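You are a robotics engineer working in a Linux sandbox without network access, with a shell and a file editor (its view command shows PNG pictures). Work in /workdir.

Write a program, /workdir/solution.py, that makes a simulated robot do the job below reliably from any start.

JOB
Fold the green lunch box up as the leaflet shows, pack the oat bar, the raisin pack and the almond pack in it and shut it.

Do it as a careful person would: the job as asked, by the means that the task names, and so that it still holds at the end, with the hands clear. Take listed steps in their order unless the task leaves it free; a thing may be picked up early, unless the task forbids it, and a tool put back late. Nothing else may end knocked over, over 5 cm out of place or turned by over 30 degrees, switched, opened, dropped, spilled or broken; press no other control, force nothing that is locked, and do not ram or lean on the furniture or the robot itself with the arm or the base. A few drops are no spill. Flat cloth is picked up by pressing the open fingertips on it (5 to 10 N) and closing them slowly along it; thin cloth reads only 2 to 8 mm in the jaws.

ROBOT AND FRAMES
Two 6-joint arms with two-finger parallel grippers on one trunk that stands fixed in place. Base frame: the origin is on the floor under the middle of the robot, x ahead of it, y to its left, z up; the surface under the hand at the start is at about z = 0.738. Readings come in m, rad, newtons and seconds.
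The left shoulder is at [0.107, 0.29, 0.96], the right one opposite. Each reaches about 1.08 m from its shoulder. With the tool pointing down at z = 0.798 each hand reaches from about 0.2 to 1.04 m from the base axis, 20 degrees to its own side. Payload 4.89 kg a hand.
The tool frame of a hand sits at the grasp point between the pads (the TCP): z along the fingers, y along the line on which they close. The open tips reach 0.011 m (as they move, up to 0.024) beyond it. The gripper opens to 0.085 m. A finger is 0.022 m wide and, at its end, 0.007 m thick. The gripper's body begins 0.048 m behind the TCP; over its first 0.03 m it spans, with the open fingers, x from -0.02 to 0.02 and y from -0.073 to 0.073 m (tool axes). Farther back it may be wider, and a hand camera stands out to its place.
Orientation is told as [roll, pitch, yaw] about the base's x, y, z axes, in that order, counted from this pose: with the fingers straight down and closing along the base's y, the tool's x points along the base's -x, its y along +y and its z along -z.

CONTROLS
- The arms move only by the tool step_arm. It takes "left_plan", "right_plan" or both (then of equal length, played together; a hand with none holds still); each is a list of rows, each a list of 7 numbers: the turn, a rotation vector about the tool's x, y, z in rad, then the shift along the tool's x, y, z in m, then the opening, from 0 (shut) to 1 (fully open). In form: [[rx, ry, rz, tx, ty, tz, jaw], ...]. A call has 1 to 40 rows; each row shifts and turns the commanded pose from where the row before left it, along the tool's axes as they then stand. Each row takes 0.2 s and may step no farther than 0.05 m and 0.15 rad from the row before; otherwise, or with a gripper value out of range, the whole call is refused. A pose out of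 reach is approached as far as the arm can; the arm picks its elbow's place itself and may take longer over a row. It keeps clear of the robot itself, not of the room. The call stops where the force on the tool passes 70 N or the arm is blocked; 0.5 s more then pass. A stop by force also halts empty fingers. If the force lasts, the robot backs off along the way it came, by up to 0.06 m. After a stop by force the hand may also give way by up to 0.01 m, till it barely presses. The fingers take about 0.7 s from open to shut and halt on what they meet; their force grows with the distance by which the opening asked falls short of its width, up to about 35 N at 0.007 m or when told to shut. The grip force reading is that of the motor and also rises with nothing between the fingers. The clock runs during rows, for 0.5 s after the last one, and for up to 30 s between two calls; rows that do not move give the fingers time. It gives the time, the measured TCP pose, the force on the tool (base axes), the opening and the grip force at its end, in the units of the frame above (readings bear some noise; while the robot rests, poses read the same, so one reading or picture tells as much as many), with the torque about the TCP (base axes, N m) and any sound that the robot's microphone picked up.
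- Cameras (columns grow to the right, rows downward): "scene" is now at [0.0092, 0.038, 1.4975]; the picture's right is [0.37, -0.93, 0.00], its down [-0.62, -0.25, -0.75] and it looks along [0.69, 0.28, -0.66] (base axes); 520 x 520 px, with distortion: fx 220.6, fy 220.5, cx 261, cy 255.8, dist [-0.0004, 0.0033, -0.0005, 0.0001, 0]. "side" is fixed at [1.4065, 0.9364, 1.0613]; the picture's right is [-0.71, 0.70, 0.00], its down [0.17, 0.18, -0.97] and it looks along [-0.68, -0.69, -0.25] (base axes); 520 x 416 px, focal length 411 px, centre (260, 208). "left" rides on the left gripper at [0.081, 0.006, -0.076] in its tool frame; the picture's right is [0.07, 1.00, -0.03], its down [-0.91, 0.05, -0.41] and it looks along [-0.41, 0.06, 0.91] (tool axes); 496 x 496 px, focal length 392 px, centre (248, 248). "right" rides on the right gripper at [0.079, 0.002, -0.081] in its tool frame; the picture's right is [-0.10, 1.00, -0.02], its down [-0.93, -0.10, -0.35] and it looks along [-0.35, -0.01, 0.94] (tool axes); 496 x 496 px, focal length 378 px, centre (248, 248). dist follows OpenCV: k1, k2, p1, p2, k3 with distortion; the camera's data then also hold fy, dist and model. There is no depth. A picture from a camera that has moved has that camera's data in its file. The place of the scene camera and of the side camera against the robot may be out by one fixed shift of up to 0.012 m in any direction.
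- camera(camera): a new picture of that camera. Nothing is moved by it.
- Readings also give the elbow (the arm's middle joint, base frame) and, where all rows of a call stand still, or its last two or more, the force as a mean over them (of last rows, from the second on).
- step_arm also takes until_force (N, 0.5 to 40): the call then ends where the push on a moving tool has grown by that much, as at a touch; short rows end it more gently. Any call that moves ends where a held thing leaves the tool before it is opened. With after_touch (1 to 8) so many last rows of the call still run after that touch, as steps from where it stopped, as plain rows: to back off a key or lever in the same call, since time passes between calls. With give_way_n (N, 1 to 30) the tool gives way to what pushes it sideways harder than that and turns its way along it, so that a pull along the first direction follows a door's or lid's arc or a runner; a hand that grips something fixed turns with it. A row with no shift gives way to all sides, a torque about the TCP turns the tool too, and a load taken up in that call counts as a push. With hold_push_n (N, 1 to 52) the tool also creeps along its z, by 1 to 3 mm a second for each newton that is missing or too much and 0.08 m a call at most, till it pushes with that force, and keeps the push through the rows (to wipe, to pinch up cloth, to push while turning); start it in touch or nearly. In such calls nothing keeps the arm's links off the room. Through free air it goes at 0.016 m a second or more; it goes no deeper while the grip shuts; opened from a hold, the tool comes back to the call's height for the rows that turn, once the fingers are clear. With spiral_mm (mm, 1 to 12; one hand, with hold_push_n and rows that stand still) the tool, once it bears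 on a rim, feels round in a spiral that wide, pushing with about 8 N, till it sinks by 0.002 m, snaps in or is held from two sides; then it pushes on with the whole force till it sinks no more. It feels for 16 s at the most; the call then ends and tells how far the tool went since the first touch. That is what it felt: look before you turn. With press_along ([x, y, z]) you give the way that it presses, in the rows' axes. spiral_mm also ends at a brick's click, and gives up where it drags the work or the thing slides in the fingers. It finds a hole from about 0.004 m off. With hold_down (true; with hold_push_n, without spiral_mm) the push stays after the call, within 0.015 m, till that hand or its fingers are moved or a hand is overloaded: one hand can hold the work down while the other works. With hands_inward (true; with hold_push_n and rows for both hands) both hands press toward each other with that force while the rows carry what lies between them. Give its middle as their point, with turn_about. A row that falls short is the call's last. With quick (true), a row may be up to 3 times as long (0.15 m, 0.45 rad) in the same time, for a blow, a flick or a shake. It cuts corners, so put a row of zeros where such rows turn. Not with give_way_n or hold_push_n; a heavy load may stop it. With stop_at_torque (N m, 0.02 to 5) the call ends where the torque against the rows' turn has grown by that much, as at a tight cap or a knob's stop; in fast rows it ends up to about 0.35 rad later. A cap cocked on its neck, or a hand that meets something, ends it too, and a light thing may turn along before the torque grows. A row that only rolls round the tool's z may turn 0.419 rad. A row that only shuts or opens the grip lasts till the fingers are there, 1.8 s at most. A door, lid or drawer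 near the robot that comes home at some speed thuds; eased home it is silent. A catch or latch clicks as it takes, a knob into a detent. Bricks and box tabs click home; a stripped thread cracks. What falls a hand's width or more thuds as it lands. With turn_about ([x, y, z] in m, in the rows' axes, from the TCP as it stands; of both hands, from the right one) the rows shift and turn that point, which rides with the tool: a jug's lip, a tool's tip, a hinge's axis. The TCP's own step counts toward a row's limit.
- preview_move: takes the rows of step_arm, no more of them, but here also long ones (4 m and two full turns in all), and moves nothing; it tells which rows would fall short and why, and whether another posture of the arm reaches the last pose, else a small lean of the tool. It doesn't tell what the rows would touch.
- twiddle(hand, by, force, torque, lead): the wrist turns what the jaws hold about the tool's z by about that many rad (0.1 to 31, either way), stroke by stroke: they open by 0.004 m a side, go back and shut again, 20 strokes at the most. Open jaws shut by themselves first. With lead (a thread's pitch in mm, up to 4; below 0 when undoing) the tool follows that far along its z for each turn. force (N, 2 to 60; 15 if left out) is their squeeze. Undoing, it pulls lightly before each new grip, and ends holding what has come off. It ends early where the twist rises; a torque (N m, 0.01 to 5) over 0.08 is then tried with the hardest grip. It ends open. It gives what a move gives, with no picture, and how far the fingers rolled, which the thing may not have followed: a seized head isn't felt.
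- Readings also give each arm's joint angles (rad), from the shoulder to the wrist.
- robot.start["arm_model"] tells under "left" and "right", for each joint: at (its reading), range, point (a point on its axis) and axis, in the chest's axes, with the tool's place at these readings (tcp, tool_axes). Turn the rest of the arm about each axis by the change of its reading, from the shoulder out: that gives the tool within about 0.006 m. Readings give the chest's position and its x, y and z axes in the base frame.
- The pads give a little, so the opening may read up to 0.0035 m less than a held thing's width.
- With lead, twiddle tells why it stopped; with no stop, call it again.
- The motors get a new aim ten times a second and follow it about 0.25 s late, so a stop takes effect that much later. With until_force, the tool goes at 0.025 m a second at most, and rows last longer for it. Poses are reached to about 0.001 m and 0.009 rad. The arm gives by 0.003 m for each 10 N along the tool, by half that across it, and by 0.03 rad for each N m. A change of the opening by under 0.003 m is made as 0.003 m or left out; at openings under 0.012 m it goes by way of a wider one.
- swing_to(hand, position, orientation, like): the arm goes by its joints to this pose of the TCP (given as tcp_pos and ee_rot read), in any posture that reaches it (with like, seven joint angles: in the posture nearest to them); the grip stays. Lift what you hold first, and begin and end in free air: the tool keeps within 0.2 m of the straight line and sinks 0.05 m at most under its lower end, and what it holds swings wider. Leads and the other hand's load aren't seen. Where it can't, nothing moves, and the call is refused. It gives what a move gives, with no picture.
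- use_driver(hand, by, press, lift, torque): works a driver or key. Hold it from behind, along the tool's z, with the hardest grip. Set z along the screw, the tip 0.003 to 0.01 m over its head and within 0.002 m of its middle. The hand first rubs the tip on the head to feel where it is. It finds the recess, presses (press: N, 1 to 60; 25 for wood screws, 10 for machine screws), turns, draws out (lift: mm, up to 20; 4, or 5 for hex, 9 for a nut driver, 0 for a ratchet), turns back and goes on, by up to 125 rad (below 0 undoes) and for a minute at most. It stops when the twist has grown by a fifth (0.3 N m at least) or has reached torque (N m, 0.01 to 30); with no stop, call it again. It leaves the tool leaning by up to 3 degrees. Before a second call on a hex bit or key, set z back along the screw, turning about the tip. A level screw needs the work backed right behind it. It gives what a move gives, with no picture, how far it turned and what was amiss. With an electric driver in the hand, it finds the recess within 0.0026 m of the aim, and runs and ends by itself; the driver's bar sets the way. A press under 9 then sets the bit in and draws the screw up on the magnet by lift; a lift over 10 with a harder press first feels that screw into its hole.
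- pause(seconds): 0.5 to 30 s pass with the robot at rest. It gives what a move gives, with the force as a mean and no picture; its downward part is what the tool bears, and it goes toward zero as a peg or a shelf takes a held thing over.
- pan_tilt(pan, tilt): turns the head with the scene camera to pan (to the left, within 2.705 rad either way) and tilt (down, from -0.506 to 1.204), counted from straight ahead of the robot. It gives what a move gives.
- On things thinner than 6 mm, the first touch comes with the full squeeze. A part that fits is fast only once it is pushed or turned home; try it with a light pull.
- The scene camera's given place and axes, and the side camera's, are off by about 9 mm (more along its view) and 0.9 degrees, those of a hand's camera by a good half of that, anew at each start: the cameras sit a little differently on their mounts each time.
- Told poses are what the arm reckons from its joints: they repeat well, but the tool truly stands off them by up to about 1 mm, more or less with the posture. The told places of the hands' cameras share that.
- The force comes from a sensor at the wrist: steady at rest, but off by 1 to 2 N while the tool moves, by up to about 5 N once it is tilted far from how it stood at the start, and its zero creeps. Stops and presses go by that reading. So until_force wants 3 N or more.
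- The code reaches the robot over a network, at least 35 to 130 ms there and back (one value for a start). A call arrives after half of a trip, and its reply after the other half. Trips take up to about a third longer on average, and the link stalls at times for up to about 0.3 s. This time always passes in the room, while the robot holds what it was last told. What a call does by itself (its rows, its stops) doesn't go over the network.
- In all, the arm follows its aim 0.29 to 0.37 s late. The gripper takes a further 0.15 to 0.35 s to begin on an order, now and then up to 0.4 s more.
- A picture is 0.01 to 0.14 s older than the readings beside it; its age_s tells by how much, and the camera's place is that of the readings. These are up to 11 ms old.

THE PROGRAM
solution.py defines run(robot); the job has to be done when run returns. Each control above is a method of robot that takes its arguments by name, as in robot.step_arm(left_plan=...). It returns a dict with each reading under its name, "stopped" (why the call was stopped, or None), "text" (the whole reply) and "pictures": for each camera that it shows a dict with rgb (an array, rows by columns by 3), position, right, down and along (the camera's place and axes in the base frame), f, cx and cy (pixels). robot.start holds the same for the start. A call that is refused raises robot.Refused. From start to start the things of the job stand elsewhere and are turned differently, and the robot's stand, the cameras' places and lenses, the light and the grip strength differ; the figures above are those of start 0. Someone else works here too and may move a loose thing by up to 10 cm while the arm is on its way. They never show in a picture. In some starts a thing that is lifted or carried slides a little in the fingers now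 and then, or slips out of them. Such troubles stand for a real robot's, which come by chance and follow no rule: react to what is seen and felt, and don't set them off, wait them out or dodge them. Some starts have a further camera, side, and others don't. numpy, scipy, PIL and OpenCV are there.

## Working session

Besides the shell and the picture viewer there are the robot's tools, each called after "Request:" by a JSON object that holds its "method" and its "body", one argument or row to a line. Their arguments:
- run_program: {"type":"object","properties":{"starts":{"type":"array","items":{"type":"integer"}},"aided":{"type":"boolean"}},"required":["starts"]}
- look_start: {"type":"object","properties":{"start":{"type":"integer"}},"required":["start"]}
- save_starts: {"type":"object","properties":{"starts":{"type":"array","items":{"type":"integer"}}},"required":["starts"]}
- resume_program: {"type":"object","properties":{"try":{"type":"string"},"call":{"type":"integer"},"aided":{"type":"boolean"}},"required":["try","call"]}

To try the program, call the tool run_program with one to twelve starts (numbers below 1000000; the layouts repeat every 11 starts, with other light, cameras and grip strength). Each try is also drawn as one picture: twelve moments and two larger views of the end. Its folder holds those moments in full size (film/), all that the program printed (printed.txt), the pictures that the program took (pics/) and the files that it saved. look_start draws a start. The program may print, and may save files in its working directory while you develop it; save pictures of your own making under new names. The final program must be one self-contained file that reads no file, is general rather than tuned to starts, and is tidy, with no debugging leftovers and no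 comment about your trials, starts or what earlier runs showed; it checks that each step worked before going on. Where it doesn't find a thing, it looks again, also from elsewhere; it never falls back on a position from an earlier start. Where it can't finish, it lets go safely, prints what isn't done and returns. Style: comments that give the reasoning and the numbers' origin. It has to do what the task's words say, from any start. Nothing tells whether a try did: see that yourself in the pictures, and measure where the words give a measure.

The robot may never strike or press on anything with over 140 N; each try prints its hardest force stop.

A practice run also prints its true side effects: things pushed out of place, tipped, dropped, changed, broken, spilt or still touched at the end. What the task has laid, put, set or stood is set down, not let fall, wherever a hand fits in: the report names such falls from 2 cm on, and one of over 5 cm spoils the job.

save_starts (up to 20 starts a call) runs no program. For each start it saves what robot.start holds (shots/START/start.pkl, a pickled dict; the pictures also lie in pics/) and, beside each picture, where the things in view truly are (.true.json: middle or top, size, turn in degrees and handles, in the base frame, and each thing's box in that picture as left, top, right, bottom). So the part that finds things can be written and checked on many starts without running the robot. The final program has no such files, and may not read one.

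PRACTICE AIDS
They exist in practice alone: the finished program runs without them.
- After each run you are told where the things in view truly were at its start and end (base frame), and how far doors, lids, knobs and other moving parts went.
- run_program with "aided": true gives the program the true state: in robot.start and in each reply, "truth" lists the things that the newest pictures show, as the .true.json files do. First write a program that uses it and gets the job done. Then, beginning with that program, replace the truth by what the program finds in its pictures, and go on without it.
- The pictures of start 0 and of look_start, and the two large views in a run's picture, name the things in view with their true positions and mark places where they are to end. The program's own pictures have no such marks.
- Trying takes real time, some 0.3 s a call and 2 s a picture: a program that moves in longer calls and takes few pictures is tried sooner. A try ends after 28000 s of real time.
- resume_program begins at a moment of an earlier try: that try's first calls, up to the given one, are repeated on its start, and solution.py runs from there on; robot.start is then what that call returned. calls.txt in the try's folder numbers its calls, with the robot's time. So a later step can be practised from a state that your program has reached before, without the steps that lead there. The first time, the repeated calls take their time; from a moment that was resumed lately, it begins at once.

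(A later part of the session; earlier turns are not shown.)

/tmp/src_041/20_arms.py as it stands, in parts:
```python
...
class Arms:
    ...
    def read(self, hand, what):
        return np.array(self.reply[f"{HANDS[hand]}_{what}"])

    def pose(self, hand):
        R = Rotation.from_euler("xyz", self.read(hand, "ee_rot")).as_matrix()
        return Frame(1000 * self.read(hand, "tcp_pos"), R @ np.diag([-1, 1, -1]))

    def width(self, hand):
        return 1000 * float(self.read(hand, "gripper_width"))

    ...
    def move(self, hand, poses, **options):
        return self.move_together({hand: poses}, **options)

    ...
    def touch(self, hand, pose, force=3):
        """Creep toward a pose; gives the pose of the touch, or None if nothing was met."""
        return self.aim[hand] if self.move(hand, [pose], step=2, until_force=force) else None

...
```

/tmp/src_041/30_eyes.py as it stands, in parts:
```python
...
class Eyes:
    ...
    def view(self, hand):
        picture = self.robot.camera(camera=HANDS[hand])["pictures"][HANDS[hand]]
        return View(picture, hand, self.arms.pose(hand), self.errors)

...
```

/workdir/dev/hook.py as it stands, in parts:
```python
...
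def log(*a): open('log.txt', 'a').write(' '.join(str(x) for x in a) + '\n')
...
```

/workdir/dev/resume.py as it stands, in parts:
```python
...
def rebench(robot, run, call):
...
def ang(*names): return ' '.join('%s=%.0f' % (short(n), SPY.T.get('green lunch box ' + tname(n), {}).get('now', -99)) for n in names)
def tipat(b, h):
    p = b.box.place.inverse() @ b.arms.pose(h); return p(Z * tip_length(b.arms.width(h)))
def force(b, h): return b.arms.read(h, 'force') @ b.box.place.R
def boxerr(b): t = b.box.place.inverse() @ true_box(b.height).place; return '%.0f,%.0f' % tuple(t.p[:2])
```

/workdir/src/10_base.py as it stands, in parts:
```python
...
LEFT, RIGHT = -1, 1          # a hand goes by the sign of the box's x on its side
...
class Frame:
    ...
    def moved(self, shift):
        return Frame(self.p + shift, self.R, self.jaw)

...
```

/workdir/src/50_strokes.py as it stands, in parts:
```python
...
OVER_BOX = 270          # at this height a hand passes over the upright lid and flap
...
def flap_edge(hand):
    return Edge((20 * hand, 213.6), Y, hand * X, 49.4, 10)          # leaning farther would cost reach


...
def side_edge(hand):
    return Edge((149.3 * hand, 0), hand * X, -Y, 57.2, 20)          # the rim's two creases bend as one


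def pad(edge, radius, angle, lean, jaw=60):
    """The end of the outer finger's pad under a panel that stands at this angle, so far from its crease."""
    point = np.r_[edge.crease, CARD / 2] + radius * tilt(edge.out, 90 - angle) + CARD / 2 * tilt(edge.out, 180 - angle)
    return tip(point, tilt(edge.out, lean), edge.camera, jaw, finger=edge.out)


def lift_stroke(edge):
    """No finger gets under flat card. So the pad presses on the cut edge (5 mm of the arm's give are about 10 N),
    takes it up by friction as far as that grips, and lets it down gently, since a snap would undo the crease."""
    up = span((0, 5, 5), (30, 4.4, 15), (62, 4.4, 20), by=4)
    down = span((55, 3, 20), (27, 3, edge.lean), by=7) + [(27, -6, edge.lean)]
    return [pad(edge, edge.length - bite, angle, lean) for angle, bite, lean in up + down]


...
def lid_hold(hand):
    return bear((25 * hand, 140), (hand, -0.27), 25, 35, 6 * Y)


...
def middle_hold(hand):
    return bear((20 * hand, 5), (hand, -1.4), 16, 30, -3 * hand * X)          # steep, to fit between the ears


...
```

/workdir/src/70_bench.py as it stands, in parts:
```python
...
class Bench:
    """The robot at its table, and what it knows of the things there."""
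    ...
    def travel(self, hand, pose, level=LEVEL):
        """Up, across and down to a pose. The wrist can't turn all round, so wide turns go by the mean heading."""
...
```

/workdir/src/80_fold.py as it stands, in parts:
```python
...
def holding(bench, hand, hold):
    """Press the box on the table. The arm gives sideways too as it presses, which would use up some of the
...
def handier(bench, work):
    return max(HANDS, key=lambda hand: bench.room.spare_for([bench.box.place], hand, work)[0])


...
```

```bash
cd /workdir && cat dev/resume.py /tmp/x.py dev/hook.py dev/mk.sh dev/lg.sh dev/sum.py
```

```text
# ======== dev: rebuild the bench of an earlier try at a call
def rebench(robot, run, call):
    global SPY; SPY = Spy(robot)
    S = pickle.load(open(f'/workdir/runs/{run}/survey.pkl', 'rb')); F = pickle.load(open(f'/workdir/runs/{run}/fits.pkl', 'rb'))
    SPY.start = {**robot.start, **S['start']}; b = Bench(SPY); b.height = S['height']
    f = [f for f in F if f['n'] <= call and len(f['views']) > 1][-1]
    b.box = Box(Frame(f['got'][0], turn(Z, f['got'][1])), f['got'][2])
    b.eyes.errors.update({h: Frame(*e) for h, e in f['errors'].items()})
    er = {h: Frame() for h in HANDS}
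    b.room.table = Table([View({**p, 'rgb': cv2.imdecode(p['png'], 1)}, h, Frame(*t), er) for p, h, t in S['views']], b.height); _top(b.room.table, S['known'])
    return b
def ang(*names): return ' '.join('%s=%.0f' % (short(n), SPY.T.get('green lunch box ' + tname(n), {}).get('now', -99)) for n in names)
def tipat(b, h):
    p = b.box.place.inverse() @ b.arms.pose(h); return p(Z * tip_length(b.arms.width(h)))
def force(b, h): return b.arms.read(h, 'force') @ b.box.place.R
def boxerr(b): t = b.box.place.inverse() @ true_box(b.height).place; return '%.0f,%.0f' % tuple(t.p[:2])
def lift2(b, hand, edge, names):
    arms, place = b.arms, b.box.place
    def show(t): log(t, tipat(b, hand), 'F', force(b, hand), 'w%.1f' % arms.width(hand), 'H', force(b, -hand), ang(*names), boxerr(b))
    beside = place @ pad(edge, edge.length + 8, 0, 5)
    b.travel(hand, beside.moved(8 * Z), OVER_BOX); show('above')
    touched = arms.touch(hand, beside.moved(-6 * Z)); show('touch %.1f' % (touched.p[2] - beside.p[2]))
    down = (touched.p[2] - beside.p[2] - 1.3) * Z
    stroke = [pose.moved(down) for pose in lift_stroke(edge)]
    arms.move(hand, [beside.moved(down)] + [place @ stroke[0]] * 3, step=3); show('bite')
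    for i, j in ((0, 3), (3, 6), (6, 10), (10, 17), (17, 99)):
        arms.move(hand, [place @ p for p in stroke[i:j]]); show(j)
def run(robot):
    b = rebench(robot, '044_start5', CALL); log(b.height, SPY.T['green lunch box'].get('foot_top_z'))
    hand = handier(b, flap_work)
    with holding(b, -hand, lid_hold(-hand)): lift2(b, hand, flap_edge(hand), ['flap', 'lid'])
    hand = handier(b, front_work)
    with holding(b, -hand, floor_hold(-hand)): lift2(b, hand, front_edge(hand), [('wall', FRONT)])
    for hand in (RIGHT,):
        with holding(b, -hand, middle_hold(-hand)): lift2(b, hand, side_edge(hand), [(n, hand) for n in ('outer', 'rim', 'inner')])
CALL=112


# ======== dev hook
import pickle, time, sys, traceback, builtins
np.set_printoptions(precision=1, suppress=True, linewidth=200)
OPT = dict(truth=False, upto=99, state=None, verbose=False)
def log(*a): open('log.txt', 'a').write(' '.join(str(x) for x in a) + '\n')
def print(*a): log('!!', *a)
def tname(n):
    if isinstance(n, str): return {'lid': 'lid', 'flap': 'tuck flap'}[n]
    if n[0] == 'wall': return ('front', 'back')[n[1] > 0] + ' wall'
    return HANDS[n[1]] + ' ' + (('front', 'back')[n[2] > 0] + ' ear' if n[0] == 'ear' else dict(outer='outer wall', rim='wall top', inner='inner wall', wing='lid wing')[n[0]])
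def margins(room, g): return ' '.join(w.__name__[:-5] + ':%d,%d' % tuple(room.spare_for([g], h, w)[0] for h in HANDS) for w in (ear_work, side_work, roll_work, wing_work, flap_work, back_work, push_work, front_work, lid_work, tuck_work)) + ' look:' + ','.join('%d' % min(room.spare_at([g], h, [lookout(h, n)], lookout(-h, n))[0] for h in HANDS) for n in range(4))
def short(n): return ''.join(w[0] for w in tname(n).split())
class Spy:
    def __init__(s, robot):
        s.rb, s.T, s.n, s.fresh, s.t = robot, {}, 0, set(), 0; s.Refused = robot.Refused; s.start = robot.start; s.note(robot.start)
    def note(s, r):
        t = r.get('truth'); t = t['things'] if isinstance(t, dict) else t
        for x in t or []: s.T[x['name']] = x; s.fresh.add(x['name'])
        s.t = r.get('time', s.t)
    def __getattr__(s, k):
        def call(**kw):
            r = getattr(s.rb, k)(**kw); s.n += 1; s.note(r)
            ex = [l[:110] for l in r['text'].split('\n') if ('heard' in l or 'out of reach' in l or 'stopped' in l and 'until_force' not in kw and ('held thing' not in l or OPT['verbose']))]
            if ex: log('   >>', s.n, ex)
            return r
        return call
DUMP = []
_vi = View.__init__
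def vi(s, p, hand, tool, errors):
    _vi(s, p, hand, tool, errors); s.raw = ({**{k: v for k, v in p.items() if k != 'rgb'}, 'png': cv2.imencode('.png', np.array(p['rgb']))[1]}, hand, (tool.p, tool.R))
View.__init__ = vi
def true_box(z):
    b = SPY.T.get('green lunch box')
    return b and Box(Frame([1000 * b['centre'][0], 1000 * b['centre'][1], z], turn(Z, b['yaw'])), {n: SPY.T.get('green lunch box ' + tname(n), {}).get('now', 0) if n != 'floor' else 0 for n in PANELS})
def flatbox(b): return b and (b.place.p, b.place.yaw, b.angles)
_fit = fit_box
def fit_box(views, box, loose=(), expected=None, calibrate=False):
    t0 = time.process_time(); er = {h: (e.p, e.R) for h, e in views[0].errors.items()}
    b, q = _fit(views, box, loose, expected, calibrate); t = true_box(b.place.p[2])
    DUMP.append(dict(n=SPY.n, views=[v.raw for v in views], box=flatbox(box), loose=loose, expected=expected, calibrate=calibrate, errors=er, true=flatbox(t), got=flatbox(b), q=q))
    d = (t or box).place.inverse() @ b.place; m = box.place.inverse() @ b.place
    if len(views) > 3 or t and np.linalg.norm(d.p) > (13 if len(views) > 1 else 5) or OPT['verbose']:
        ang = ' '.join(f"{short(n)}={b.angles[n]:.0f}" + (f"/{t.angles[n]:.0f}" if t else '') for n in PANELS if n != 'floor' and len(views) > 3 and (n in (expected or {}) or n[0] not in ('rim', 'inner') and (abs(b.angles[n] - (t or box).angles[n]) > 7 or abs(b.angles[n] - box.angles[n]) > 9)))
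        log(f"{SPY.n} fit{len(views)} q{q:.2f} mv {m.p[0]:.0f},{m.p[1]:.0f},{m.yaw:.0f}" + (f" err {d.p[0]:.0f},{d.p[1]:.0f},{d.yaw:.0f}" if t else ''), ang)
    if OPT['truth'] and t and len(views) > 3:
        b = Box(b.place, {n: t.angles[n] if (n in loose or n in (expected or {})) else b.angles[n] for n in PANELS})
    return b, q
_choose = choose_route
def choose_route(room, start):
    rt = _choose(room, start); g = rt[0][-1]; log('place', len(rt[0]), int(rt[1]), g.p, round(g.yaw), margins(room, g), SPY.T.get('green lunch box', {}).get('foot_top_z')); return rt
_top = Table.find_top
def top(s, known):
    pickle.dump(dict(views=[v.raw for v in s.views], height=s.plane.p[2], known=known, box=flatbox(BENCH.box), start={k: SPY.start[k] for k in ('chest position', 'arm_model')}), open('survey.pkl', 'wb')); _top(s, known)
Table.find_top = top
_ss = sight_snack
def sight_snack(bench, name):
    _ss(bench, name); g = bench.snacks[name]; t = SPY.T.get(name); b = bench.box.place.inverse() @ g.place
    log(SPY.n, name[:3], 'box %.0f,%.0f,%.0f yaw %.0f s%.2f q%.2f' % (*b.p, b.yaw, g.scale, g.score), 'err %.0f,%.0f' % tuple(g.place.p[:2] - 1000 * np.array(t['centre'][:2])) + f" tilt {t['tilt']}" if t else '')
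_pick = pick
def pick(bench, name, hand, place, lean):
    r = _pick(bench, name, hand, place, lean); a = bench.arms; log(SPY.n, 'pick', HANDS[hand], 'jaw %.1f w %.1f F %.0f' % (a.aim[hand].jaw, a.width(hand), a.read(hand, 'grasp_force')), SPY.T.get(name, {}).get('size', '')); return r
_bi = Bench.__init__
def bi(s, robot):
    global BENCH; BENCH = s; _bi(s, robot)
Bench.__init__ = bi
_run = run
def run(robot):
    global SPY; SPY = Spy(robot); del STEPS[OPT['upto']:]; t0 = time.time()
    try: _run(SPY)
    except Exception: log(traceback.format_exc()[-900:])
    finally: pickle.dump(DUMP, open('fits.pkl', 'wb')); log('end', SPY.n, 'calls', SPY.t, 's; real', int(time.time() - t0), 'cpu', int(time.process_time()))
#!/bin/bash
# no args: final program. Otherwise: with the dev hook and these options, e.g. mk.sh "truth=True,upto=3" [extra files]
cat /workdir/src/*.py > /workdir/solution.py
if [ $# -gt 0 ]; then cat /workdir/dev/hook.py >> /workdir/solution.py; echo "OPT.update($1)" >> /workdir/solution.py; shift; [ $# -gt 0 ] && cat "$@" >> /workdir/solution.py; fi
python3 -m py_compile /workdir/solution.py
#!/bin/bash
# logs of the last run_program call (optionally only these starts)
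N=$(ls /workdir/runs | sort -V | tail -1 | cut -d_ -f1)
if [ $# -gt 0 ]; then L=""; for s in "$@"; do L="$L /workdir/runs/${N}_start$s"; done; else L=$(ls -d /workdir/runs/${N}_* | sort -V); fi
for R in $L; do echo "== $(basename $R)"; cat $R/log.txt; done
#!/usr/bin/env python3
# terse logs of the last run call (or of the given dirs)
import sys,glob,re,os
ds=sorted(glob.glob('/workdir/runs/*'),key=lambda d:[int(x) for x in re.findall(r'\d+',os.path.basename(d))])
ds=sys.argv[1:] or [d for d in ds if os.path.basename(d)[:3]==os.path.basename(ds[-1])[:3]]
for d in ds:
    o=[]
    for l in open(d+'/log.txt'):
        l=l.strip(); m=re.match(r'(\d+) fit(\d) q(\S+) mv (\S+)(?: err (\S+))?(.*)',l)
        if m:
            big=lambda s,t:s and max(abs(int(x)) for x in s.split(','))>t
            a=[x for x in m[6].split() if not re.match(r'[lr][fb]e=0/|[lr][fb]e=(9[5-9]|10\d)/(89|90)',x)]
            a=[x.split('/')[0] if '/' in x and abs(eval(x.split('=')[1].replace('/','-(')+')'))<4 else x for x in a]
            a+=['q'+m[3]]*(float(m[3])<.88)+['mv'+m[4]]*bool(big(m[4],4))+[f'err{m[2]}:{m[5]}']*bool(big(m[5],2))
            if a: o.append('['+' '.join(a).replace('=','')+']')
        elif 'click' in l: o.append('c'*l.count('click'))
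        elif ' box ' in l and re.match(r'\d+ (alm|rai|oat)',l): w=l.split(); o.append(f'{w[0]}{w[1]}({w[3]};{w[5]})'+('tilt'+w[-1] if 'tilt' in l and w[-1]!='0' else ''))
        elif ' pick ' in l: w=l.split(); o.append(f'pick{w[2][0].upper()}{w[8]}')
        elif l.startswith('place'): o.append(' '.join(l[:l.index('ear')].split()))
        else: o.append('\n'+l[:170]+'\n')
    print('==',os.path.basename(d),' '.join(o).replace('\n \n','\n').strip())
```

Request:
{"method": "resume_program", "body": {
  "try": "044_start5",
  "call": 112,
  "aided": true
}}

```text
start 5: the program crashed; ended at 353 s after 48 calls; force stops 0; side effects: none; picture: runs/045_start5/film.png
truly, at the start (base frame, m): green lunch box middle [0.795, 0.272, 0.738], turned -157.0 degrees; oat bar middle [1.002, 0.504, 0.745], turned 103.0 degrees; green lunch box inside top [0.796, 0.268, 0.74], turned -157.0 degrees; raisin pack middle [1.08, 0.343, 0.745], turned 20.0 degrees; almond pack middle [0.543, 0.075, 0.745], turned 142.0 degrees; green lunch box right front ear middle [0.661, 0.303, 0.738], turned to 0.0 degrees (shut 90.0, open 0.0); green lunch box right lid wing middle [0.765, 0.084, 0.738], turned to 0.0 degrees (shut 90.0, open 0.0); green lunch box right inner wall middle [0.629, 0.203, 0.738], turned to -0.0 degrees (shut 90.0, open 0.0); green lunch box right back ear middle [0.723, 0.155, 0.738], turned to -0.0 degrees (shut 90.0, open 0.0); green lunch box right wall top middle [0.657, 0.215, 0.738], turned to -0.0 degrees (shut 90.0, open 0.0); green lunch box front wall middle [0.764, 0.347, 0.738], turned to -0.0 degrees (shut 90.0, open 0.0); green lunch box right outer wall middle [0.685, 0.226, 0.738], turned to 0.0 degrees (shut 90.0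, open 0.0); green lunch box lid middle [0.857, 0.123, 0.738], turned to 0.0 degrees (shut 90.0, open 0.0); green lunch box tuck flap middle [0.886, 0.052, 0.738], turned to 0.0 degrees (shut 90.0, open 0.0); green lunch box back wall middle [0.826, 0.196, 0.738], turned to -0.0 degrees (shut 90.0, open 0.0); green lunch box left front ear middle [0.867, 0.388, 0.738], turned to 0.0 degrees (shut 90.0, open 0.0)
truly, at the end (base frame, m): green lunch box middle [0.563, -0.034, 0.738], turned -107.0 degrees; oat bar middle [1.002, 0.504, 0.745], turned 103.0 degrees; green lunch box inside top [0.567, -0.035, 0.74], turned -107.0 degrees; raisin pack middle [1.08, 0.343, 0.745], turned 20.0 degrees; almond pack middle [0.824, 0.51, 0.745], turned 165.0 degrees; green lunch box right outer wall middle [0.528, -0.148, 0.738], turned to 0.1 degrees (shut 90.0, open 0.0); green lunch box right front ear middle [0.456, -0.118, 0.749], turned to 0.0 degrees (shut 90.0, open 0.0); green lunch box front wall middle [0.487, -0.011, 0.749], turned to 24.9 degrees (shut 90.0, open 0.0); green lunch box right wall top middle [0.519, -0.177, 0.738], turned to -0.0 degrees (shut 90.0, open 0.0); green lunch box left front ear middle [0.521, 0.095, 0.749], turned to 0.0 degrees (shut 90.0, open 0.0); green lunch box right back ear middle [0.607, -0.164, 0.738], turned to 0.0 degrees (shut 90.0, open 0.0); green lunch box left outer wall middle [0.597, 0.079, 0.738], turned to 0.0 degrees (shut 90.0, open 0.0); green lunch box right inner wall middle [0.511, -0.206, 0.738], turned to -0.0 degrees (shut 90.0, open 0.0); green lunch box back wall middle [0.641, -0.058, 0.738], turned to 0.0 degrees (shut 90.0, open 0.0); green lunch box left wall top middle [0.606, 0.109, 0.738], turned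 to -0.0 degrees (shut 90.0, open 0.0); green lunch box left back ear middle [0.672, 0.049, 0.738], turned to 0.1 degrees (shut 90.0, open 0.0)
truly, parts that move: green lunch box right front ear turns from 90 (shut) to 0 (open) degrees: 0 at the start, 0 to 0 on the way, 0 at the end; green lunch box right lid wing turns from 90 (shut) to 0 (open) degrees: 0 at the start, 0 to 0.1 on the way, 0.1 at the end; green lunch box right inner wall turns from 90 (shut) to 0 (open) degrees: -0 at the start, -0 to -0 on the way, -0 at the end; green lunch box right back ear turns from 90 (shut) to 0 (open) degrees: -0 at the start, -0 to -0 on the way, 0 at the end; green lunch box right wall top turns from 90 (shut) to 0 (open) degrees: -0 at the start, -0 to -0 on the way, -0 at the end; green lunch box front wall turns from 90 (shut) to 0 (open) degrees: -0 at the start, -0 to 55.5 on the way, 24.9 at the end; green lunch box right outer wall turns from 90 (shut) to 0 (open) degrees: 0 at the start, 0 to 0.1 on the way, 0.1 at the end; green lunch box lid turns from 90 (shut) to 0 (open) degrees: 0 at the start, 0 to 0.1 on the way, 0 at the end
Traceback (most recent call last):
  File "solution.py", line 1771, in run
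    with holding(b, -hand, middle_hold(-hand)): lift2(b, hand, side_edge(hand), [(n, hand) for n in ('outer', 'rim', 'inner')])
         ~~~~~~~^^^^^^^^^^^^^^^^^^^^^^^^^^^^^^
  File "solution.py", line 1203, in holding
    with other_hand_works(bench, -hand):
         ~~~~~~~~~~~~~~~~^^^^^^^^^^^^^^
  File "solution.py", line 1182, in other_hand_works
    bench.check_place(hand)
    ~~~~~~~~~~~~~~~~~^^^^^^
  File "solution.py", line 1106, in check_place
    raise Setback("the box has been moved")
<run_path>.Setback: the box has been moved
```

```bash
cd /workdir && dev/lg.sh
```

```text
== 045_start5
736.301927479764 [0.736, 0.74]
above [ 20.9 241.7  11.5] F [0.1 0.4 0.2] w60.4 H [ 0.9 -7.9 35.4] tf=0 l=0 0,0
touch 0.6 [ 20.4 242.    3.3] F [-0.  -0.5  1.1] w60.4 H [ 1.1 -6.9 34.7] tf=0 l=0 0,0
bite [ 20.7 231.3   3.1] F [-1.4 11.6  0. ] w62.4 H [ 1.  -7.6 35.2] tf=0 l=0 0,0
3 [ 20.6 230.8   9.5] F [-2.1  9.4 -1.5] w62.0 H [ 1.2 -7.4 35.3] tf=6 l=0 0,0
6 [ 20.7 229.3  19.7] F [-2.   9.3 -2.3] w62.0 H [ 1.  -7.7 35.2] tf=16 l=0 0,0
10 [ 20.3 222.7  32.4] F [-0.2  0.7 -0.8] w60.4 H [ 1.1 -7.3 35.3] tf=5 l=0 0,0
17 [ 20.2 207.4  50.5] F [-0.5  0.8 -1.2] w60.4 H [ 1.5 -6.6 34. ] tf=5 l=0 0,0
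99 [ 20.4 233.4  29.9] F [-0.3  0.3 -0.8] w60.4 H [ 1.4 -7.  34.9] tf=5 l=0 0,0
above [-25.  -86.9  11.7] F [0.9 0.3 1.1] w60.8 H [ 1.6  0.7 35.8] fw=0 0,0
touch 0.1 [-24.8 -87.7   2.9] F [0.5 0.9 0.5] w60.8 H [ 1.9  0.7 35.6] fw=0 0,0
bite [-24.3 -76.6   2.4] F [  0.8 -11.    4.3] w63.2 H [ 1.5  0.9 34.9] fw=-0 0,0
3 [-24.3 -76.7   8.7] F [-0.6 -8.8 -0.4] w62.4 H [ 1.4  1.3 34.9] fw=5 0,0
6 [-24.4 -75.4  19.3] F [ 0.7 -8.1 -2.3] w62.4 H [ 2.2  1.  35.5] fw=14 0,0
10 [-24.3 -70.3  34.5] F [ 0.8 -8.6 -0.9] w62.4 H [ 1.8  0.6 35.5] fw=27 0,0
17 [-24.3 -53.4  56.7] F [ 0.1 -8.4  6.7] w62.8 H [ 1.5  1.4 34.9] fw=56 0,0
99 [-24.  -79.7  36.4] F [1.2 0.7 0.1] w60.8 H [ 1.8  0.7 35.8] fw=25 0,0
46 fit1 q0.87 mv 21,-58,-8 err 21,-57,-8 
```

```bash
cd /workdir && cat runs/044_start5/log.txt | tail -32; sed -n 1,3p runs/044_start5/calls.txt | cut -c1-200; ls runs/044_start5
```

```text
place 3 33 [564.  -36.  736.3] -105 ear:58,58 side:58,58 roll:58,58 wing:58,58 flap:-68,33 back:-65,36 push:-40,58 front:58,58 lid:58,58 tuck:58,58 look:45,58,-1,58 [0.736, 0.74]
48 pick left jaw 36.9 w 38.8 F 7 [0.065, 0.039, 0.017]
53 alm box -120,-209,16 yaw -37 s0.94 q0.98 err -2,3 tilt 0
97 fit8 q0.98 mv 2,3,-0 err 0,-0,0 
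100 alm box -597,89,16 yaw -88 s0.95 q0.97 err -1,1 tilt 0
102 rai box -511,383,16 yaw 127 s1.01 q0.93 err -1,1 tilt 0
104 oat box -643,261,16 yaw -150 s0.97 q0.94 err -1,1 tilt 0
112 fit4 q0.98 mv -0,-0,0 err -0,-0,0 
133 fit4 q0.98 mv 1,-0,-0 err 0,-0,0 tf=6/6
154 fit4 q0.98 mv 0,-0,0 err 1,-1,0 tf=24/26
176 fit4 q0.98 mv -0,-0,-0 err -1,-0,-0 bw=67/69 l=8/6
197 fit4 q0.97 mv 0,-1,-0 err -0,-1,-0 bw=88/88 lbe=0/-13 rbe=0/-13
218 fit4 q0.97 mv 0,-1,-0 err -0,-1,-0 fw=1/1 lbe=0/-13 rbe=0/-13
239 fit4 q0.97 mv 1,-1,-0 err 0,-1,0 fw=2/2 lbe=0/-12 rbe=0/-12
260 fit4 q0.97 mv 1,-1,-0 err 0,-1,0 fw=4/4 lbe=0/-12 rbe=0/-12
281 fit4 q0.97 mv -0,-1,-0 err -0,-1,0 fw=25/25 lbe=0/-12 rbe=0/-12
302 fit4 q0.96 mv 0,-0,-1 err 0,-0,0 fw=84/84 lbe=0/-12 rbe=0/-12
322 fit4 q0.96 mv 1,1,-0 err 0,0,0 bw=69/71 lfe=91/90 lbe=88/88 rbe=0/-12
342 fit4 q0.97 mv -2,1,-0 err 0,0,-0 rfe=90/90 rbe=88/88
363 fit4 q0.97 mv 0,-0,0 err 0,-0,-0 lwt=6/6 liw=16/16
382 fit4 q0.96 mv 0,-0,-0 err 0,-0,-0 low=37/38
403 fit4 q0.96 mv 0,-1,0 err -0,-0,-0 rwt=-5/-0 riw=6/0
424 fit4 q0.96 mv 0,0,0 err -0,-0,-0 rwt=-7/-0 riw=8/0
445 fit4 q0.96 mv -0,-0,-0 err -0,-0,-0 rwt=-4/-0 riw=5/0
466 fit4 q0.96 mv 0,-0,0 err 0,-0,0 rwt=-7/-0 riw=8/0
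!! Giving up, as could not lift the right side. Not done: raise the side walls, roll the inner walls in, fold the lid's wings and flap, pack the snacks, shut the lid.
end 468 calls 1192.3 s; real 1219 cpu 93
1 1.1 s pause
2 1.2 s camera
3 1.3 s camera
calls.txt
film
film.png
fits.pkl
log.txt
pics
printed.txt
solution.py
survey.pkl
```

```bash
cd /workdir && cat > /tmp/x.py <<'EOF'
def lift2(b, hand, edge, names, extra=0):
    arms, place = b.arms, b.box.place
    def show(t): log(t, tipat(b, hand), 'F', force(b, hand), 'w%.1f' % arms.width(hand), 'H', force(b, -hand), ang(*names), boxerr(b))
    beside = place @ pad(edge, edge.length + 8, 0, 5)
    b.travel(hand, beside.moved(8 * Z), OVER_BOX); show('above')
    touched = arms.touch(hand, beside.moved(-6 * Z)); show('touch %.1f' % (touched.p[2] - beside.p[2]))
    down = (touched.p[2] - beside.p[2] - 1.3) * Z
    stroke = [pose.moved(down) for pose in lift_stroke(edge._replace(length=edge.length - extra))]
    arms.move(hand, [beside.moved(down)] + [place @ stroke[0]] * 3, step=3); show('bite')
    for i, j in ((0, 3), (3, 6), (6, 10), (10, 17), (17, 99)):
        arms.move(hand, [place @ p for p in stroke[i:j]]); show(j)
    arms.move(hand, [place @ pad(edge, edge.length + 8, 27, edge.lean)])
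def run(robot):
    b = rebench(robot, '044_start5', CALL); log(b.height, SPY.T['green lunch box'].get('foot_top_z'))
    Bench.check_place = lambda s, h: s.eyes.view(h)
    for hand in (RIGHT, LEFT):
        with holding(b, -hand, middle_hold(-hand)): lift2(b, hand, side_edge(hand), [(n, hand) for n in ('outer', 'rim', 'inner')], 0 if hand == RIGHT else 3)
    hand = handier(b, flap_work)
    with holding(b, -hand, lid_hold(-hand)): lift2(b, hand, flap_edge(hand), ['flap', 'lid'], 3)
CALL=112
EOF
dev/mk.sh "truth=False" dev/resume.py /tmp/x.py
```

```text
(no output)
```

Request:
{"method": "resume_program", "body": {
  "try": "044_start5",
  "call": 112,
  "aided": true
}}

```text
start 5: the program crashed; ended at 308 s after 25 calls; force stops 1, the hardest at 80 N; side effects: none; picture: runs/046_start5/film.png
truly, at the start (base frame, m): green lunch box middle [0.795, 0.272, 0.738], turned -157.0 degrees; oat bar middle [1.002, 0.504, 0.745], turned 103.0 degrees; green lunch box inside top [0.796, 0.268, 0.74], turned -157.0 degrees; raisin pack middle [1.08, 0.343, 0.745], turned 20.0 degrees; almond pack middle [0.543, 0.075, 0.745], turned 142.0 degrees; green lunch box right front ear middle [0.661, 0.303, 0.738], turned to 0.0 degrees (shut 90.0, open 0.0); green lunch box right lid wing middle [0.765, 0.084, 0.738], turned to 0.0 degrees (shut 90.0, open 0.0); green lunch box right inner wall middle [0.629, 0.203, 0.738], turned to -0.0 degrees (shut 90.0, open 0.0); green lunch box right back ear middle [0.723, 0.155, 0.738], turned to -0.0 degrees (shut 90.0, open 0.0); green lunch box right wall top middle [0.657, 0.215, 0.738], turned to -0.0 degrees (shut 90.0, open 0.0); green lunch box front wall middle [0.764, 0.347, 0.738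], turned to -0.0 degrees (shut 90.0, open 0.0); green lunch box right outer wall middle [0.685, 0.226, 0.738], turned to 0.0 degrees (shut 90.0, open 0.0); green lunch box lid middle [0.857, 0.123, 0.738], turned to 0.0 degrees (shut 90.0, open 0.0); green lunch box tuck flap middle [0.886, 0.052, 0.738], turned to 0.0 degrees (shut 90.0, open 0.0); green lunch box back wall middle [0.826, 0.196, 0.738], turned to -0.0 degrees (shut 90.0, open 0.0); green lunch box left front ear middle [0.867, 0.388, 0.738], turned to 0.0 degrees (shut 90.0, open 0.0)
truly, at the end (base frame, m): green lunch box middle [0.564, -0.034, 0.738], turned -107.0 degrees; oat bar middle [1.002, 0.504, 0.745], turned 103.0 degrees; green lunch box inside top [0.568, -0.035, 0.74], turned -107.0 degrees; raisin pack middle [1.08, 0.343, 0.745], turned 20.0 degrees; almond pack middle [0.824, 0.51, 0.745], turned 165.0 degrees; green lunch box front wall middle [0.486, -0.011, 0.738], turned to 0.1 degrees (shut 90.0, open 0.0); green lunch box left outer wall middle [0.599, 0.079, 0.738], turned to 0.0 degrees (shut 90.0, open 0.0); green lunch box left front ear middle [0.52, 0.095, 0.738], turned to 0.0 degrees (shut 90.0, open 0.0); green lunch box left wall top middle [0.608, 0.109, 0.738], turned to -0.0 degrees (shut 90.0, open 0.0); green lunch box right outer wall middle [0.53, -0.148, 0.738], turned to 0.0 degrees (shut 90.0, open 0.0); green lunch box back wall middle [0.642, -0.058, 0.738], turned to -0.0 degrees (shut 90.0, open 0.0); green lunch box left back ear middle [0.673, 0.049, 0.738], turned to 0.0 degrees (shut 90.0, open 0.0); green lunch box right front ear middle [0.455, -0.117, 0.738], turned to 0.0 degrees (shut 90.0, open 0.0); green lunch box left inner wall middle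 [0.616, 0.138, 0.738], turned to -0.0 degrees (shut 90.0, open 0.0); green lunch box right back ear middle [0.609, -0.164, 0.738], turned to 0.0 degrees (shut 90.0, open 0.0); green lunch box right wall top middle [0.521, -0.177, 0.738], turned to 3.9 degrees (shut 90.0, open 0.0)
truly, parts that move: green lunch box right front ear turns from 90 (shut) to 0 (open) degrees: 0 at the start, 0 to 0 on the way, 0 at the end; green lunch box right lid wing turns from 90 (shut) to 0 (open) degrees: 0 at the start, 0 to 0 on the way, 0 at the end; green lunch box right inner wall turns from 90 (shut) to 0 (open) degrees: -0 at the start, -0 to 45.7 on the way, 19.9 at the end; green lunch box right back ear turns from 90 (shut) to 0 (open) degrees: -0 at the start, -0 to -0 on the way, 0 at the end; green lunch box right wall top turns from 90 (shut) to 0 (open) degrees: -0 at the start, -0 to 15.1 on the way, 3.9 at the end; green lunch box front wall turns from 90 (shut) to 0 (open) degrees: -0 at the start, -0 to 0.1 on the way, 0.1 at the end; green lunch box right outer wall turns from 90 (shut) to 0 (open) degrees: 0 at the start, 0 to 0.7 on the way, 0 at the end; green lunch box lid turns from 90 (shut) to 0 (open) degrees: 0 at the start, 0 to 0 on the way, 0 at the end
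Traceback (most recent call last):
  File "solution.py", line 1769, in run
    with holding(b, -hand, middle_hold(-hand)): lift2(b, hand, side_edge(hand), [(n, hand) for n in ('outer', 'rim', 'inner')], 0 if hand == RIGHT else 3)
         ~~~~~~~^^^^^^^^^^^^^^^^^^^^^^^^^^^^^^
  File "solution.py", line 1197, in holding
    bench.arrive(hand, hold.pose.back(12))
    ~~~~~~~~~~~~^^^^^^^^^^^^^^^^^^^^^^^^^^
  File "solution.py", line 1112, in arrive
    self.arms.move(hand, [self.box.place @ pose.back(25).moved(25 * Z)] * 4 + [self.box.place @ pose], step=20)
    ~~~~~~~~~~~~~~^^^^^^^^^^^^^^^^^^^^^^^^^^^^^^^^^^^^^^^^^^^^^^^^^^^^^^^^^^^^^^^^^^^^^^^^^^^^^^^^^^^^^^^^^^^^^
  File "solution.py", line 208, in move
    return self.move_together({hand: poses}, **options)
           ~~~~~~~~~~~~~~~~~~^^^^^^^^^^^^^^^^^^^^^^^^^^
  File "solution.py", line 234, in move_together
    raise Setback(f"the arm stopped: {stopped or 'out of reach'}")
<run_path>.Setback: the arm stopped: stopped in row 7 (right hand): the force on the tool passed its limit at 80 N (the readings are from after the stop) (hand on the other arm); the commanded pose is now the measured one
```

```bash
cd /workdir && dev/lg.sh
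```

```text
== 046_start5
736.301927479764 [0.736, 0.74]
above [186.    0.2  11.2] F [-0.1 -0.4 -0.1] w60.4 H [-2.4 -3.9 29.7] row=0 rwt=-0 riw=-0 0,0
touch 0.3 [186.1   0.1   3. ] F [-0.6 -0.3 -0.5] w60.4 H [-2.6 -2.8 29. ] row=0 rwt=-0 riw=-0 0,0
bite [174.    0.3   3. ] F [ 8.8 -0.7  2.3] w62.0 H [-2.7 -3.3 29.6] row=0 rwt=-0 riw=-0 0,0
3 [173.8   0.3   9.8] F [8.6 0.4 0.6] w62.0 H [-2.8 -2.6 28.9] row=0 rwt=3 riw=3 0,0
6 [172.    0.3  22.2] F [ 6.2 -0.9  0.4] w61.6 H [-2.8 -3.2 30.1] row=0 rwt=8 riw=8 0,0
10 [167.1   0.4  37.9] F [ 6.9 -0.9  1.1] w61.6 H [-3.5 -3.4 29.8] row=1 rwt=15 riw=15 0,0
17 [148.3   0.5  59. ] F [3.7 0.5 4. ] w61.2 H [-2.7 -3.  29.7] row=-0 rwt=15 riw=46 0,0
99 [177.8   0.2  38.3] F [-1.2  0.7 -0.7] w60.4 H [-2.4 -3.  29.3] row=-0 rwt=4 riw=20 0,0
   >> 25 ['stopped in row 7 (right hand): the force on the tool passed its limit at 80 N (the readings are from after the']
```

```bash
cd /workdir && sed -n '363,404p' runs/044_start5/calls.txt | tr '\n' ';'; echo; sed -n '342,363p' runs/044_start5/calls.txt | tr '\n' ';'; ls runs/044_start5/film
```

```text
363 932.3 s camera;364 940.1 s step_arm;365 940.2 s camera;366 942.9 s step_arm;367 944.2 s step_arm;368 946.1 s step_arm;369 947.4 s step_arm;370 947.5 s camera;371 953.0 s step_arm;372 961.1 s step_arm;373 965.8 s step_arm;374 967.1 s step_arm;375 968.7 s step_arm;376 973.8 s step_arm;377 976.6 s step_arm;378 976.7 s camera;379 976.8 s camera;380 979.5 s step_arm;381 979.6 s camera;382 979.7 s camera;383 987.8 s step_arm;384 987.9 s camera;385 990.6 s step_arm;386 991.9 s step_arm;387 993.8 s step_arm;388 995.1 s step_arm;389 995.2 s camera;390 1000.7 s step_arm;391 1002.9 s step_arm;392 1005.2 s step_arm;393 1010.5 s step_arm;394 1015.4 s step_arm;395 1016.8 s step_arm;396 1018.5 s step_arm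;397 1023.6 s step_arm;398 1026.3 s step_arm;399 1026.4 s camera;400 1026.5 s camera;401 1029.3 s step_arm;402 1029.4 s camera;403 1029.5 s camera;404 1038.2 s step_arm;
342 882.9 s camera;343 890.6 s step_arm;344 890.7 s camera;345 894.0 s step_arm;346 895.3 s step_arm;347 897.2 s step_arm;348 898.5 s step_arm;349 898.6 s camera;350 904.1 s step_arm;351 906.0 s step_arm;352 908.3 s step_arm;353 913.6 s step_arm;354 918.6 s step_arm;355 919.9 s step_arm;356 921.4 s step_arm;357 926.5 s step_arm;358 929.2 s step_arm;359 929.3 s camera;360 929.4 s camera;361 932.1 s step_arm;362 932.2 s camera;363 932.3 s camera;00_0s.png
01_41s.png
02_90s.png
03_133s.png
04_197s.png
05_255s.png
06_365s.png
07_473s.png
08_650s.png
09_919s.png
10_1018s.png
11_1192s.png
```

```bash
cd /workdir && python3 - <<'EOF'
s=open('/tmp/x.py').read()
s=s[:s.index('def run(robot)')]+'''def run(robot):
    b = rebench(robot, '044_start5', CALL); log(b.height, SPY.T['green lunch box'].get('foot_top_z'))
    for hand in (RIGHT,):
        with holding(b, -hand, middle_hold(-hand)): lift2(b, hand, side_edge(hand), [(n, hand) for n in ('outer', 'rim', 'inner')], 0)
CALL=382
'''
open('/tmp/x.py','w').write(s)
EOF
dev/mk.sh "truth=False" dev/resume.py /tmp/x.py
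```

```text
(no output)
```

Request:
{"method": "resume_program", "body": {
  "try": "044_start5",
  "call": 382,
  "aided": true
}}

```text
start 5: the program ran to its end; ended at 1021 s after 22 calls; force stops 0; side effects: none; picture: runs/047_start5/film.png
truly, at the start (base frame, m): green lunch box middle [0.795, 0.272, 0.738], turned -157.0 degrees; oat bar middle [1.002, 0.504, 0.745], turned 103.0 degrees; green lunch box inside top [0.796, 0.268, 0.74], turned -157.0 degrees; raisin pack middle [1.08, 0.343, 0.745], turned 20.0 degrees; almond pack middle [0.543, 0.075, 0.745], turned 142.0 degrees; green lunch box right front ear middle [0.661, 0.303, 0.738], turned to 0.0 degrees (shut 90.0, open 0.0); green lunch box right lid wing middle [0.765, 0.084, 0.738], turned to 0.0 degrees (shut 90.0, open 0.0); green lunch box right inner wall middle [0.629, 0.203, 0.738], turned to -0.0 degrees (shut 90.0, open 0.0); green lunch box right back ear middle [0.723, 0.155, 0.738], turned to -0.0 degrees (shut 90.0, open 0.0); green lunch box right wall top middle [0.657, 0.215, 0.738], turned to -0.0 degrees (shut 90.0, open 0.0); green lunch box front wall middle [0.764, 0.347, 0.738], turned to -0.0 degrees (shut 90.0, open 0.0); green lunch box right outer wall middle [0.685, 0.226, 0.738], turned to 0.0 degrees (shut 90.0, open 0.0); green lunch box lid middle [0.857, 0.123, 0.738], turned to 0.0 degrees (shut 90.0, open 0.0); green lunch box tuck flap middle [0.886, 0.052, 0.738], turned to 0.0 degrees (shut 90.0, open 0.0); green lunch box back wall middle [0.826, 0.196, 0.738], turned to -0.0 degrees (shut 90.0, open 0.0); green lunch box left front ear middle [0.867, 0.388, 0.738], turned to 0.0 degrees (shut 90.0, open 0.0)
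truly, at the end (base frame, m): green lunch box middle [0.558, -0.036, 0.738], turned -109.0 degrees; oat bar middle [1.002, 0.504, 0.745], turned 103.0 degrees; green lunch box inside top [0.562, -0.037, 0.739], turned -109.0 degrees; raisin pack middle [1.08, 0.343, 0.745], turned 20.0 degrees; almond pack middle [0.824, 0.51, 0.745], turned 165.0 degrees; green lunch box left front ear middle [0.555, 0.058, 0.766], turned to 90.2 degrees (shut 90.0, open 0.0); green lunch box front wall middle [0.505, -0.017, 0.765], turned to 84.4 degrees (shut 90.0, open 0.0); green lunch box lid middle [0.639, -0.063, 0.841], turned to 5.6 degrees (shut 90.0, open 0.0); green lunch box left back ear middle [0.625, 0.035, 0.771], turned to 87.4 degrees (shut 90.0, open 0.0); green lunch box left lid wing middle [0.671, 0.031, 0.842], turned to 0.2 degrees (shut 90.0, open 0.0); green lunch box left outer wall middle [0.595, 0.071, 0.755], turned to 37.8 degrees (shut 90.0, open 0.0); green lunch box left inner wall middle [0.608, 0.108, 0.8], turned to 16.8 degrees (shut 90.0, open 0.0); green lunch box back wall middle [0.618, -0.056, 0.764], turned to 70.5 degrees (shut 90.0, open 0.0); green lunch box tuck flap middle [0.646, -0.066, 0.915], turned to 25.7 degrees (shut 90.0, open 0.0); green lunch box left wall top middle [0.603, 0.094, 0.774], turned to 6.5 degrees (shut 90.0, open 0.0); green lunch box right front ear middle [0.499, -0.108, 0.766], turned to 90.0 degrees (shut 90.0, open 0.0)
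truly, parts that move: green lunch box right front ear turns from 90 (shut) to 0 (open) degrees: 0 at the start, -13.3 to 141.2 on the way, 90 at the end; green lunch box right lid wing turns from 90 (shut) to 0 (open) degrees: 0 at the start, 0 to 0.1 on the way, 0.1 at the end; green lunch box right inner wall turns from 90 (shut) to 0 (open) degrees: -0 at the start, -0 to -0 on the way, 0 at the end; green lunch box right back ear turns from 90 (shut) to 0 (open) degrees: -0 at the start, -26.4 to 140.8 on the way, 87.6 at the end; green lunch box right wall top turns from 90 (shut) to 0 (open) degrees: -0 at the start, -0 to -0 on the way, -0 at the end; green lunch box front wall turns from 90 (shut) to 0 (open) degrees: -0 at the start, -0 to 141.1 on the way, 84.4 at the end; green lunch box right outer wall turns from 90 (shut) to 0 (open) degrees: 0 at the start, 0 to 0.2 on the way, 0 at the end; green lunch box lid turns from 90 (shut) to 0 (open) degrees: 0 at the start, 0 to 17.5 on the way, 5.6 at the end
```

```bash
cd /workdir && dev/lg.sh
```

```text
== 047_start5
736.301927479764 [0.736, 0.739]
above [183.8   0.6  10.5] F [-0.9 -0.1  0.9] w60.0 H [-1.3 -3.7 29.9] row=0 rwt=-0 riw=-0 -0,0
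touch -1.4 [183.8   1.1   1.2] F [-0.5 -0.2  0.5] w60.0 H [-1.6 -3.  29.2] row=0 rwt=-0 riw=0 -0,0
bite [181.    1.2   0.1] F [28.1  1.5 -1.3] w65.6 H [-2.4 -3.7 30. ] row=-0 rwt=-0 riw=0 -0,0
3 [181.1   0.9   1.6] F [ 28.    6.  -15.9] w64.8 H [-2.9 -4.1 30.5] row=0 rwt=-0 riw=0 -0,0
6 [170.    0.8  20.3] F [-1.1 -0.6  0. ] w60.4 H [-2.6 -3.3 28.9] row=0 rwt=-0 riw=0 -0,0
10 [164.2   0.2  35.2] F [-0.9  0.3 -0.4] w60.4 H [-2.  -2.9 28.8] row=0 rwt=-0 riw=0 -0,0
17 [146.9   0.4  54.6] F [-1.1  0.9  0.8] w60.4 H [-2.2 -3.8 29.6] row=0 rwt=-0 riw=0 -0,0
99 [177.9   0.3  36.4] F [-0.7  0.1  0.4] w60.4 H [-1.8 -3.5 29.1] row=0 rwt=-0 riw=0 -0,0
```

```bash
cd /workdir; cat src/60_room.py
```

```text
# ---------------------------------------------------------------- reach and room

def distinct(stroke):
    """A stroke's poses, but only one of those that lie within some 25 mm and 10 degrees of each other."""
    poses = {(*np.round(pose.p / 25), *np.round(6 * pose.R[:, 2])): pose for pose in stroke if isinstance(pose, Frame)}
    return list(poses.values())


class Room:
    """Tells by how many mm a pose is within an arm's reach, and clear of the robot and of what stands around.
    Poses may come as arrays of places p and axes R."""
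    # From arm_model: TCP to wrist, wrist link, offset of wrist and upper arm from the forearm's plane, the two long links.
    HAND, LINK, OFFSET, UPPER, FORE = 242, 100, 134, 425, 392
    # An arm is taken as balls: fingertips, knuckles, camera and flange; three for the wrist, three on the forearm,
    # three across the elbow and five on the upper arm.
    ON_HAND = np.array([(0, 0, 10), (0, 0, -45), (80, 0, -80), (0, 0, -150)])
    RADII = np.array([25, 60, 35, 45, 55, 55, 55, 42, 42, 42, 60, 60, 85, 60, 55, 55, 55, 90])

    def __init__(self, start):
        self.shoulders = {hand: 1000 * np.add(start["chest position"], start["arm_model"][name]["point"][0])
                          for hand, name in HANDS.items()}
        self.table = None
        self.to_box = np.full(Table.SIZE[::-1], np.inf)          # the box counts too while snacks are fetched

    def posture(self, hand, p, R):
        """The balls' centres with the elbow up, and the reach to spare: the last 10 mm are left unused, as a straight
        arm follows badly, and within 165 of the shoulder or its column the wrist would meet its own arm."""
        shoulder, wrist = self.shoulders[hand], p - self.HAND * R[..., 2]
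        x, y, _ = np.moveaxis(wrist - shoulder, -1, 0)
        out = np.sqrt(np.maximum(x * x + y * y - self.OFFSET ** 2, 1))
        pan = np.arctan2(y, x) - hand * np.arctan2(self.OFFSET, out)
        across = np.stack([-np.sin(pan), np.cos(pan), 0 * pan], -1)
        link, inboard = np.cross(R[..., 2], across), hand * self.OFFSET * across
        second = wrist - self.LINK * link / np.linalg.norm(link, axis=-1, keepdims=True)
        end = second - inboard
        length = np.linalg.norm(end - shoulder, axis=-1, keepdims=True)
        onward = (length ** 2 + self.UPPER ** 2 - self.FORE ** 2) / (2 * length)
        up = np.sqrt(np.maximum(self.UPPER ** 2 - onward ** 2, 0))
        elbow = shoulder + (onward * (end - shoulder) + up * np.cross(end - shoulder, across)) / length
        balls = [p + R @ centre for centre in self.ON_HAND] + [wrist, second]
        balls += [end + part * (elbow - end) for part in (0, 0.25, 0.5, 0.75, 1)] + [elbow + 0.6 * inboard]
        balls += [elbow + 1.15 * inboard] + [elbow + inboard + part * (shoulder - elbow) for part in (0.2, 0.4, 0.6, 0.8, 1)]
        near = np.linalg.norm((end - shoulder).clip([-np.inf, -np.inf, 0]), axis=-1) - 165
        return np.stack(balls, -2), np.minimum(self.UPPER + self.FORE - 10 - length[..., 0], near)

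    def reach(self, hand, p, R):
        return self.posture(hand, p, R)[1]

    def spare(self, hand, p, R, other=None):
        """A thing on the table counts as 350 high; the arms' base plate, by preview_move, ends at x = 160 and z = 812.
        `other` has the balls of the other arm. Hand against hand is left out: the strokes are shaped for that."""
        balls, spare = self.posture(hand, p, R)
        beside = np.minimum(self.table.at(self.table.to_obstacle, balls), self.table.at(self.to_box, balls))
        to_things = np.hypot(beside, (balls[..., 2] - self.table.plane.p[2] - 350).clip(0))
        to_plate = np.hypot((balls[..., 0] - 160).clip(0), (balls[..., 2] - 812).clip(0))
        spare = np.minimum(spare, np.min(np.minimum(to_things, to_plate) - self.RADII, -1))
        for own, foreign in [] if other is None else [(balls, other), (other, balls)]:
            gaps = np.linalg.norm(own[..., :8, None, :] - foreign[..., None, 5:, :], axis=-1)
            spare = np.minimum(spare, np.min(gaps - self.RADII[:8, None] - self.RADII[5:], (-2, -1)))
        return spare

    def spare_at(self, places, hand, stroke, other=None):
        """The least spare room of a stroke at a thing, for each of these places of it; `other` is the other hand's pose."""
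        turns, spots = np.array([place.R for place in places]), np.array([place.p for place in places])
        balls = other and self.posture(-hand, spots + turns @ other.p, turns @ other.R)[0]
        return np.min([self.spare(hand, spots + turns @ pose.p, turns @ pose.R, balls) for pose in distinct(stroke)], 0)

    def spare_for(self, places, hand, work):
        """The same for a whole piece of work: the other hand comes down to its hold, then this one to its stroke."""
        stroke, hold = work(hand)
        ways = [[pose.above(height) for pose in ends for height in (0, 170, OVER_BOX)]
                for ends in ((hold, hold.back(50)), (stroke[0], stroke[-1]))]
        return np.minimum(self.spare_at(places, -hand, ways[0], lookout(hand)),
                          self.spare_at(places, hand, stroke + ways[1], hold))


# The pieces of work: a hand's stroke, and the pose in which the other hand holds the box meanwhile.

def flap_work(hand):
    return lift_stroke(flap_edge(hand)), lid_hold(-hand).pose


def back_work(hand):
    return back_stroke(hand), side_hold(-hand).pose


def push_work(hand):
    return push_stroke(hand, 60, 156, 0), side_hold(-hand).pose


def front_work(hand):
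    return lift_stroke(front_edge(hand)) + front_stroke(hand, 20), floor_hold(-hand).pose


def ear_work(hand):
    return ear_stroke(hand, FRONT) + ear_stroke(hand, BACK), front_pinch(-hand)[-1]


def side_work(hand):
    return lift_stroke(side_edge(hand)) + side_stroke(hand), middle_hold(-hand).pose


def roll_work(hand):
    return roll_stroke(hand), front_pinch(-hand)[-1]


def wing_work(hand):
    return wing_stroke(hand, 0), side_pinch(-hand)[-1]


def lid_work(hand):
    return flap_stroke(hand, 0, 25) + open_stroke(on_flap(0, 60, 49.4), -50), side_pinch(-hand)[-1]


def tuck_work(hand):
    return tuck_stroke(hand, -20), rim_hold(-hand).pose


def between(start, goal, part):
    """A place on the blank's way: it slides straight and turns evenly."""
    return Frame(start.p + part * (goal.p - start.p), turn(Z, part * (start.inverse() @ goal).yaw) @ start.R)


def footprint(place):
    return [place(corners(name)) for name in PANELS]


def passage(route, count=20):
    return [between(start, goal, part) for start, goal in zip(route, route[1:]) for part in np.linspace(0, 1, count)]


def rank_places(room):
    """Places to fold at, the best first, with their spare room. Both arms must get at their side of the box, so it is
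    to lie about squarely before the robot with the lid away, and to give way only as far as the room asks."""
    table, outline = room.table, np.vstack(footprint(Frame()))
    pressed = [(x, y, 0) for x in (-190, 190) for y in (-30, 30)] + [(x, y, 0) for x in (-40, 40) for y in (-110, 265)]
    places = [Frame([x, y, table.plane.p[2]], turn(Z, yaw))
              for x in range(420, 700, 12) for y in range(-348, 349, 12) for yaw in range(-135, -44, 5)]
    spares = np.array([min(table.at(table.to_edge, place(pressed)).min() - 15, table.at(table.to_obstacle, place(outline)).min())
                       for place in places]) - 15
    places, spares = list(compress(places, spares > 0)), spares[spares > 0]
    for which, works in ((np.min, (ear_work, side_work, roll_work, wing_work)),          # these fall to both hands,
                         (np.max, (flap_work, back_work, push_work, front_work, lid_work, tuck_work))):          # these to either
        for work in works:
            if places:
                spares = np.minimum(spares, which([room.spare_for(places, hand, work) for hand in HANDS], 0))
                fit = spares > -20          # the map and the balls err by about that much on the safe side
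                places, spares = list(compress(places, fit)), spares[fit]
    cost = [0.04 * np.hypot(place.p[0] - 545, place.p[1]) + 0.3 * abs(place.yaw + 90) - min(spare, 35) - 2 * min(spare, 10)
            for place, spare in zip(places, spares)]
    return [(places[i], spares[i]) for i in np.argsort(cost)]


def choose_route(room, start):
    """The blank's way to the best place that it can be slid to, straight or with a bend, and the spare room there."""
    table, outline = room.table, np.vstack(footprint(Frame()))
    for leeway in (min(table.at(table.to_obstacle, start(outline)).min() - 5, 25), 5):
        for goal, spare in rank_places(room)[:100]:
            for bend in (0, 25, -25, 50, -50, 100, -100):
                via = between(start, goal, 0.5).moved(bend * unit(np.cross(Z, goal.p - start.p)))
                route = [start, via, goal] if bend else [start, goal]
                if (table.at(table.to_obstacle, [place(outline) for place in passage(route)]).min() >= leeway
                        and table.at(table.to_edge, via.p) > 80):
                    return route, spare
    raise Setback("the arms have no room round the blank anywhere")
```

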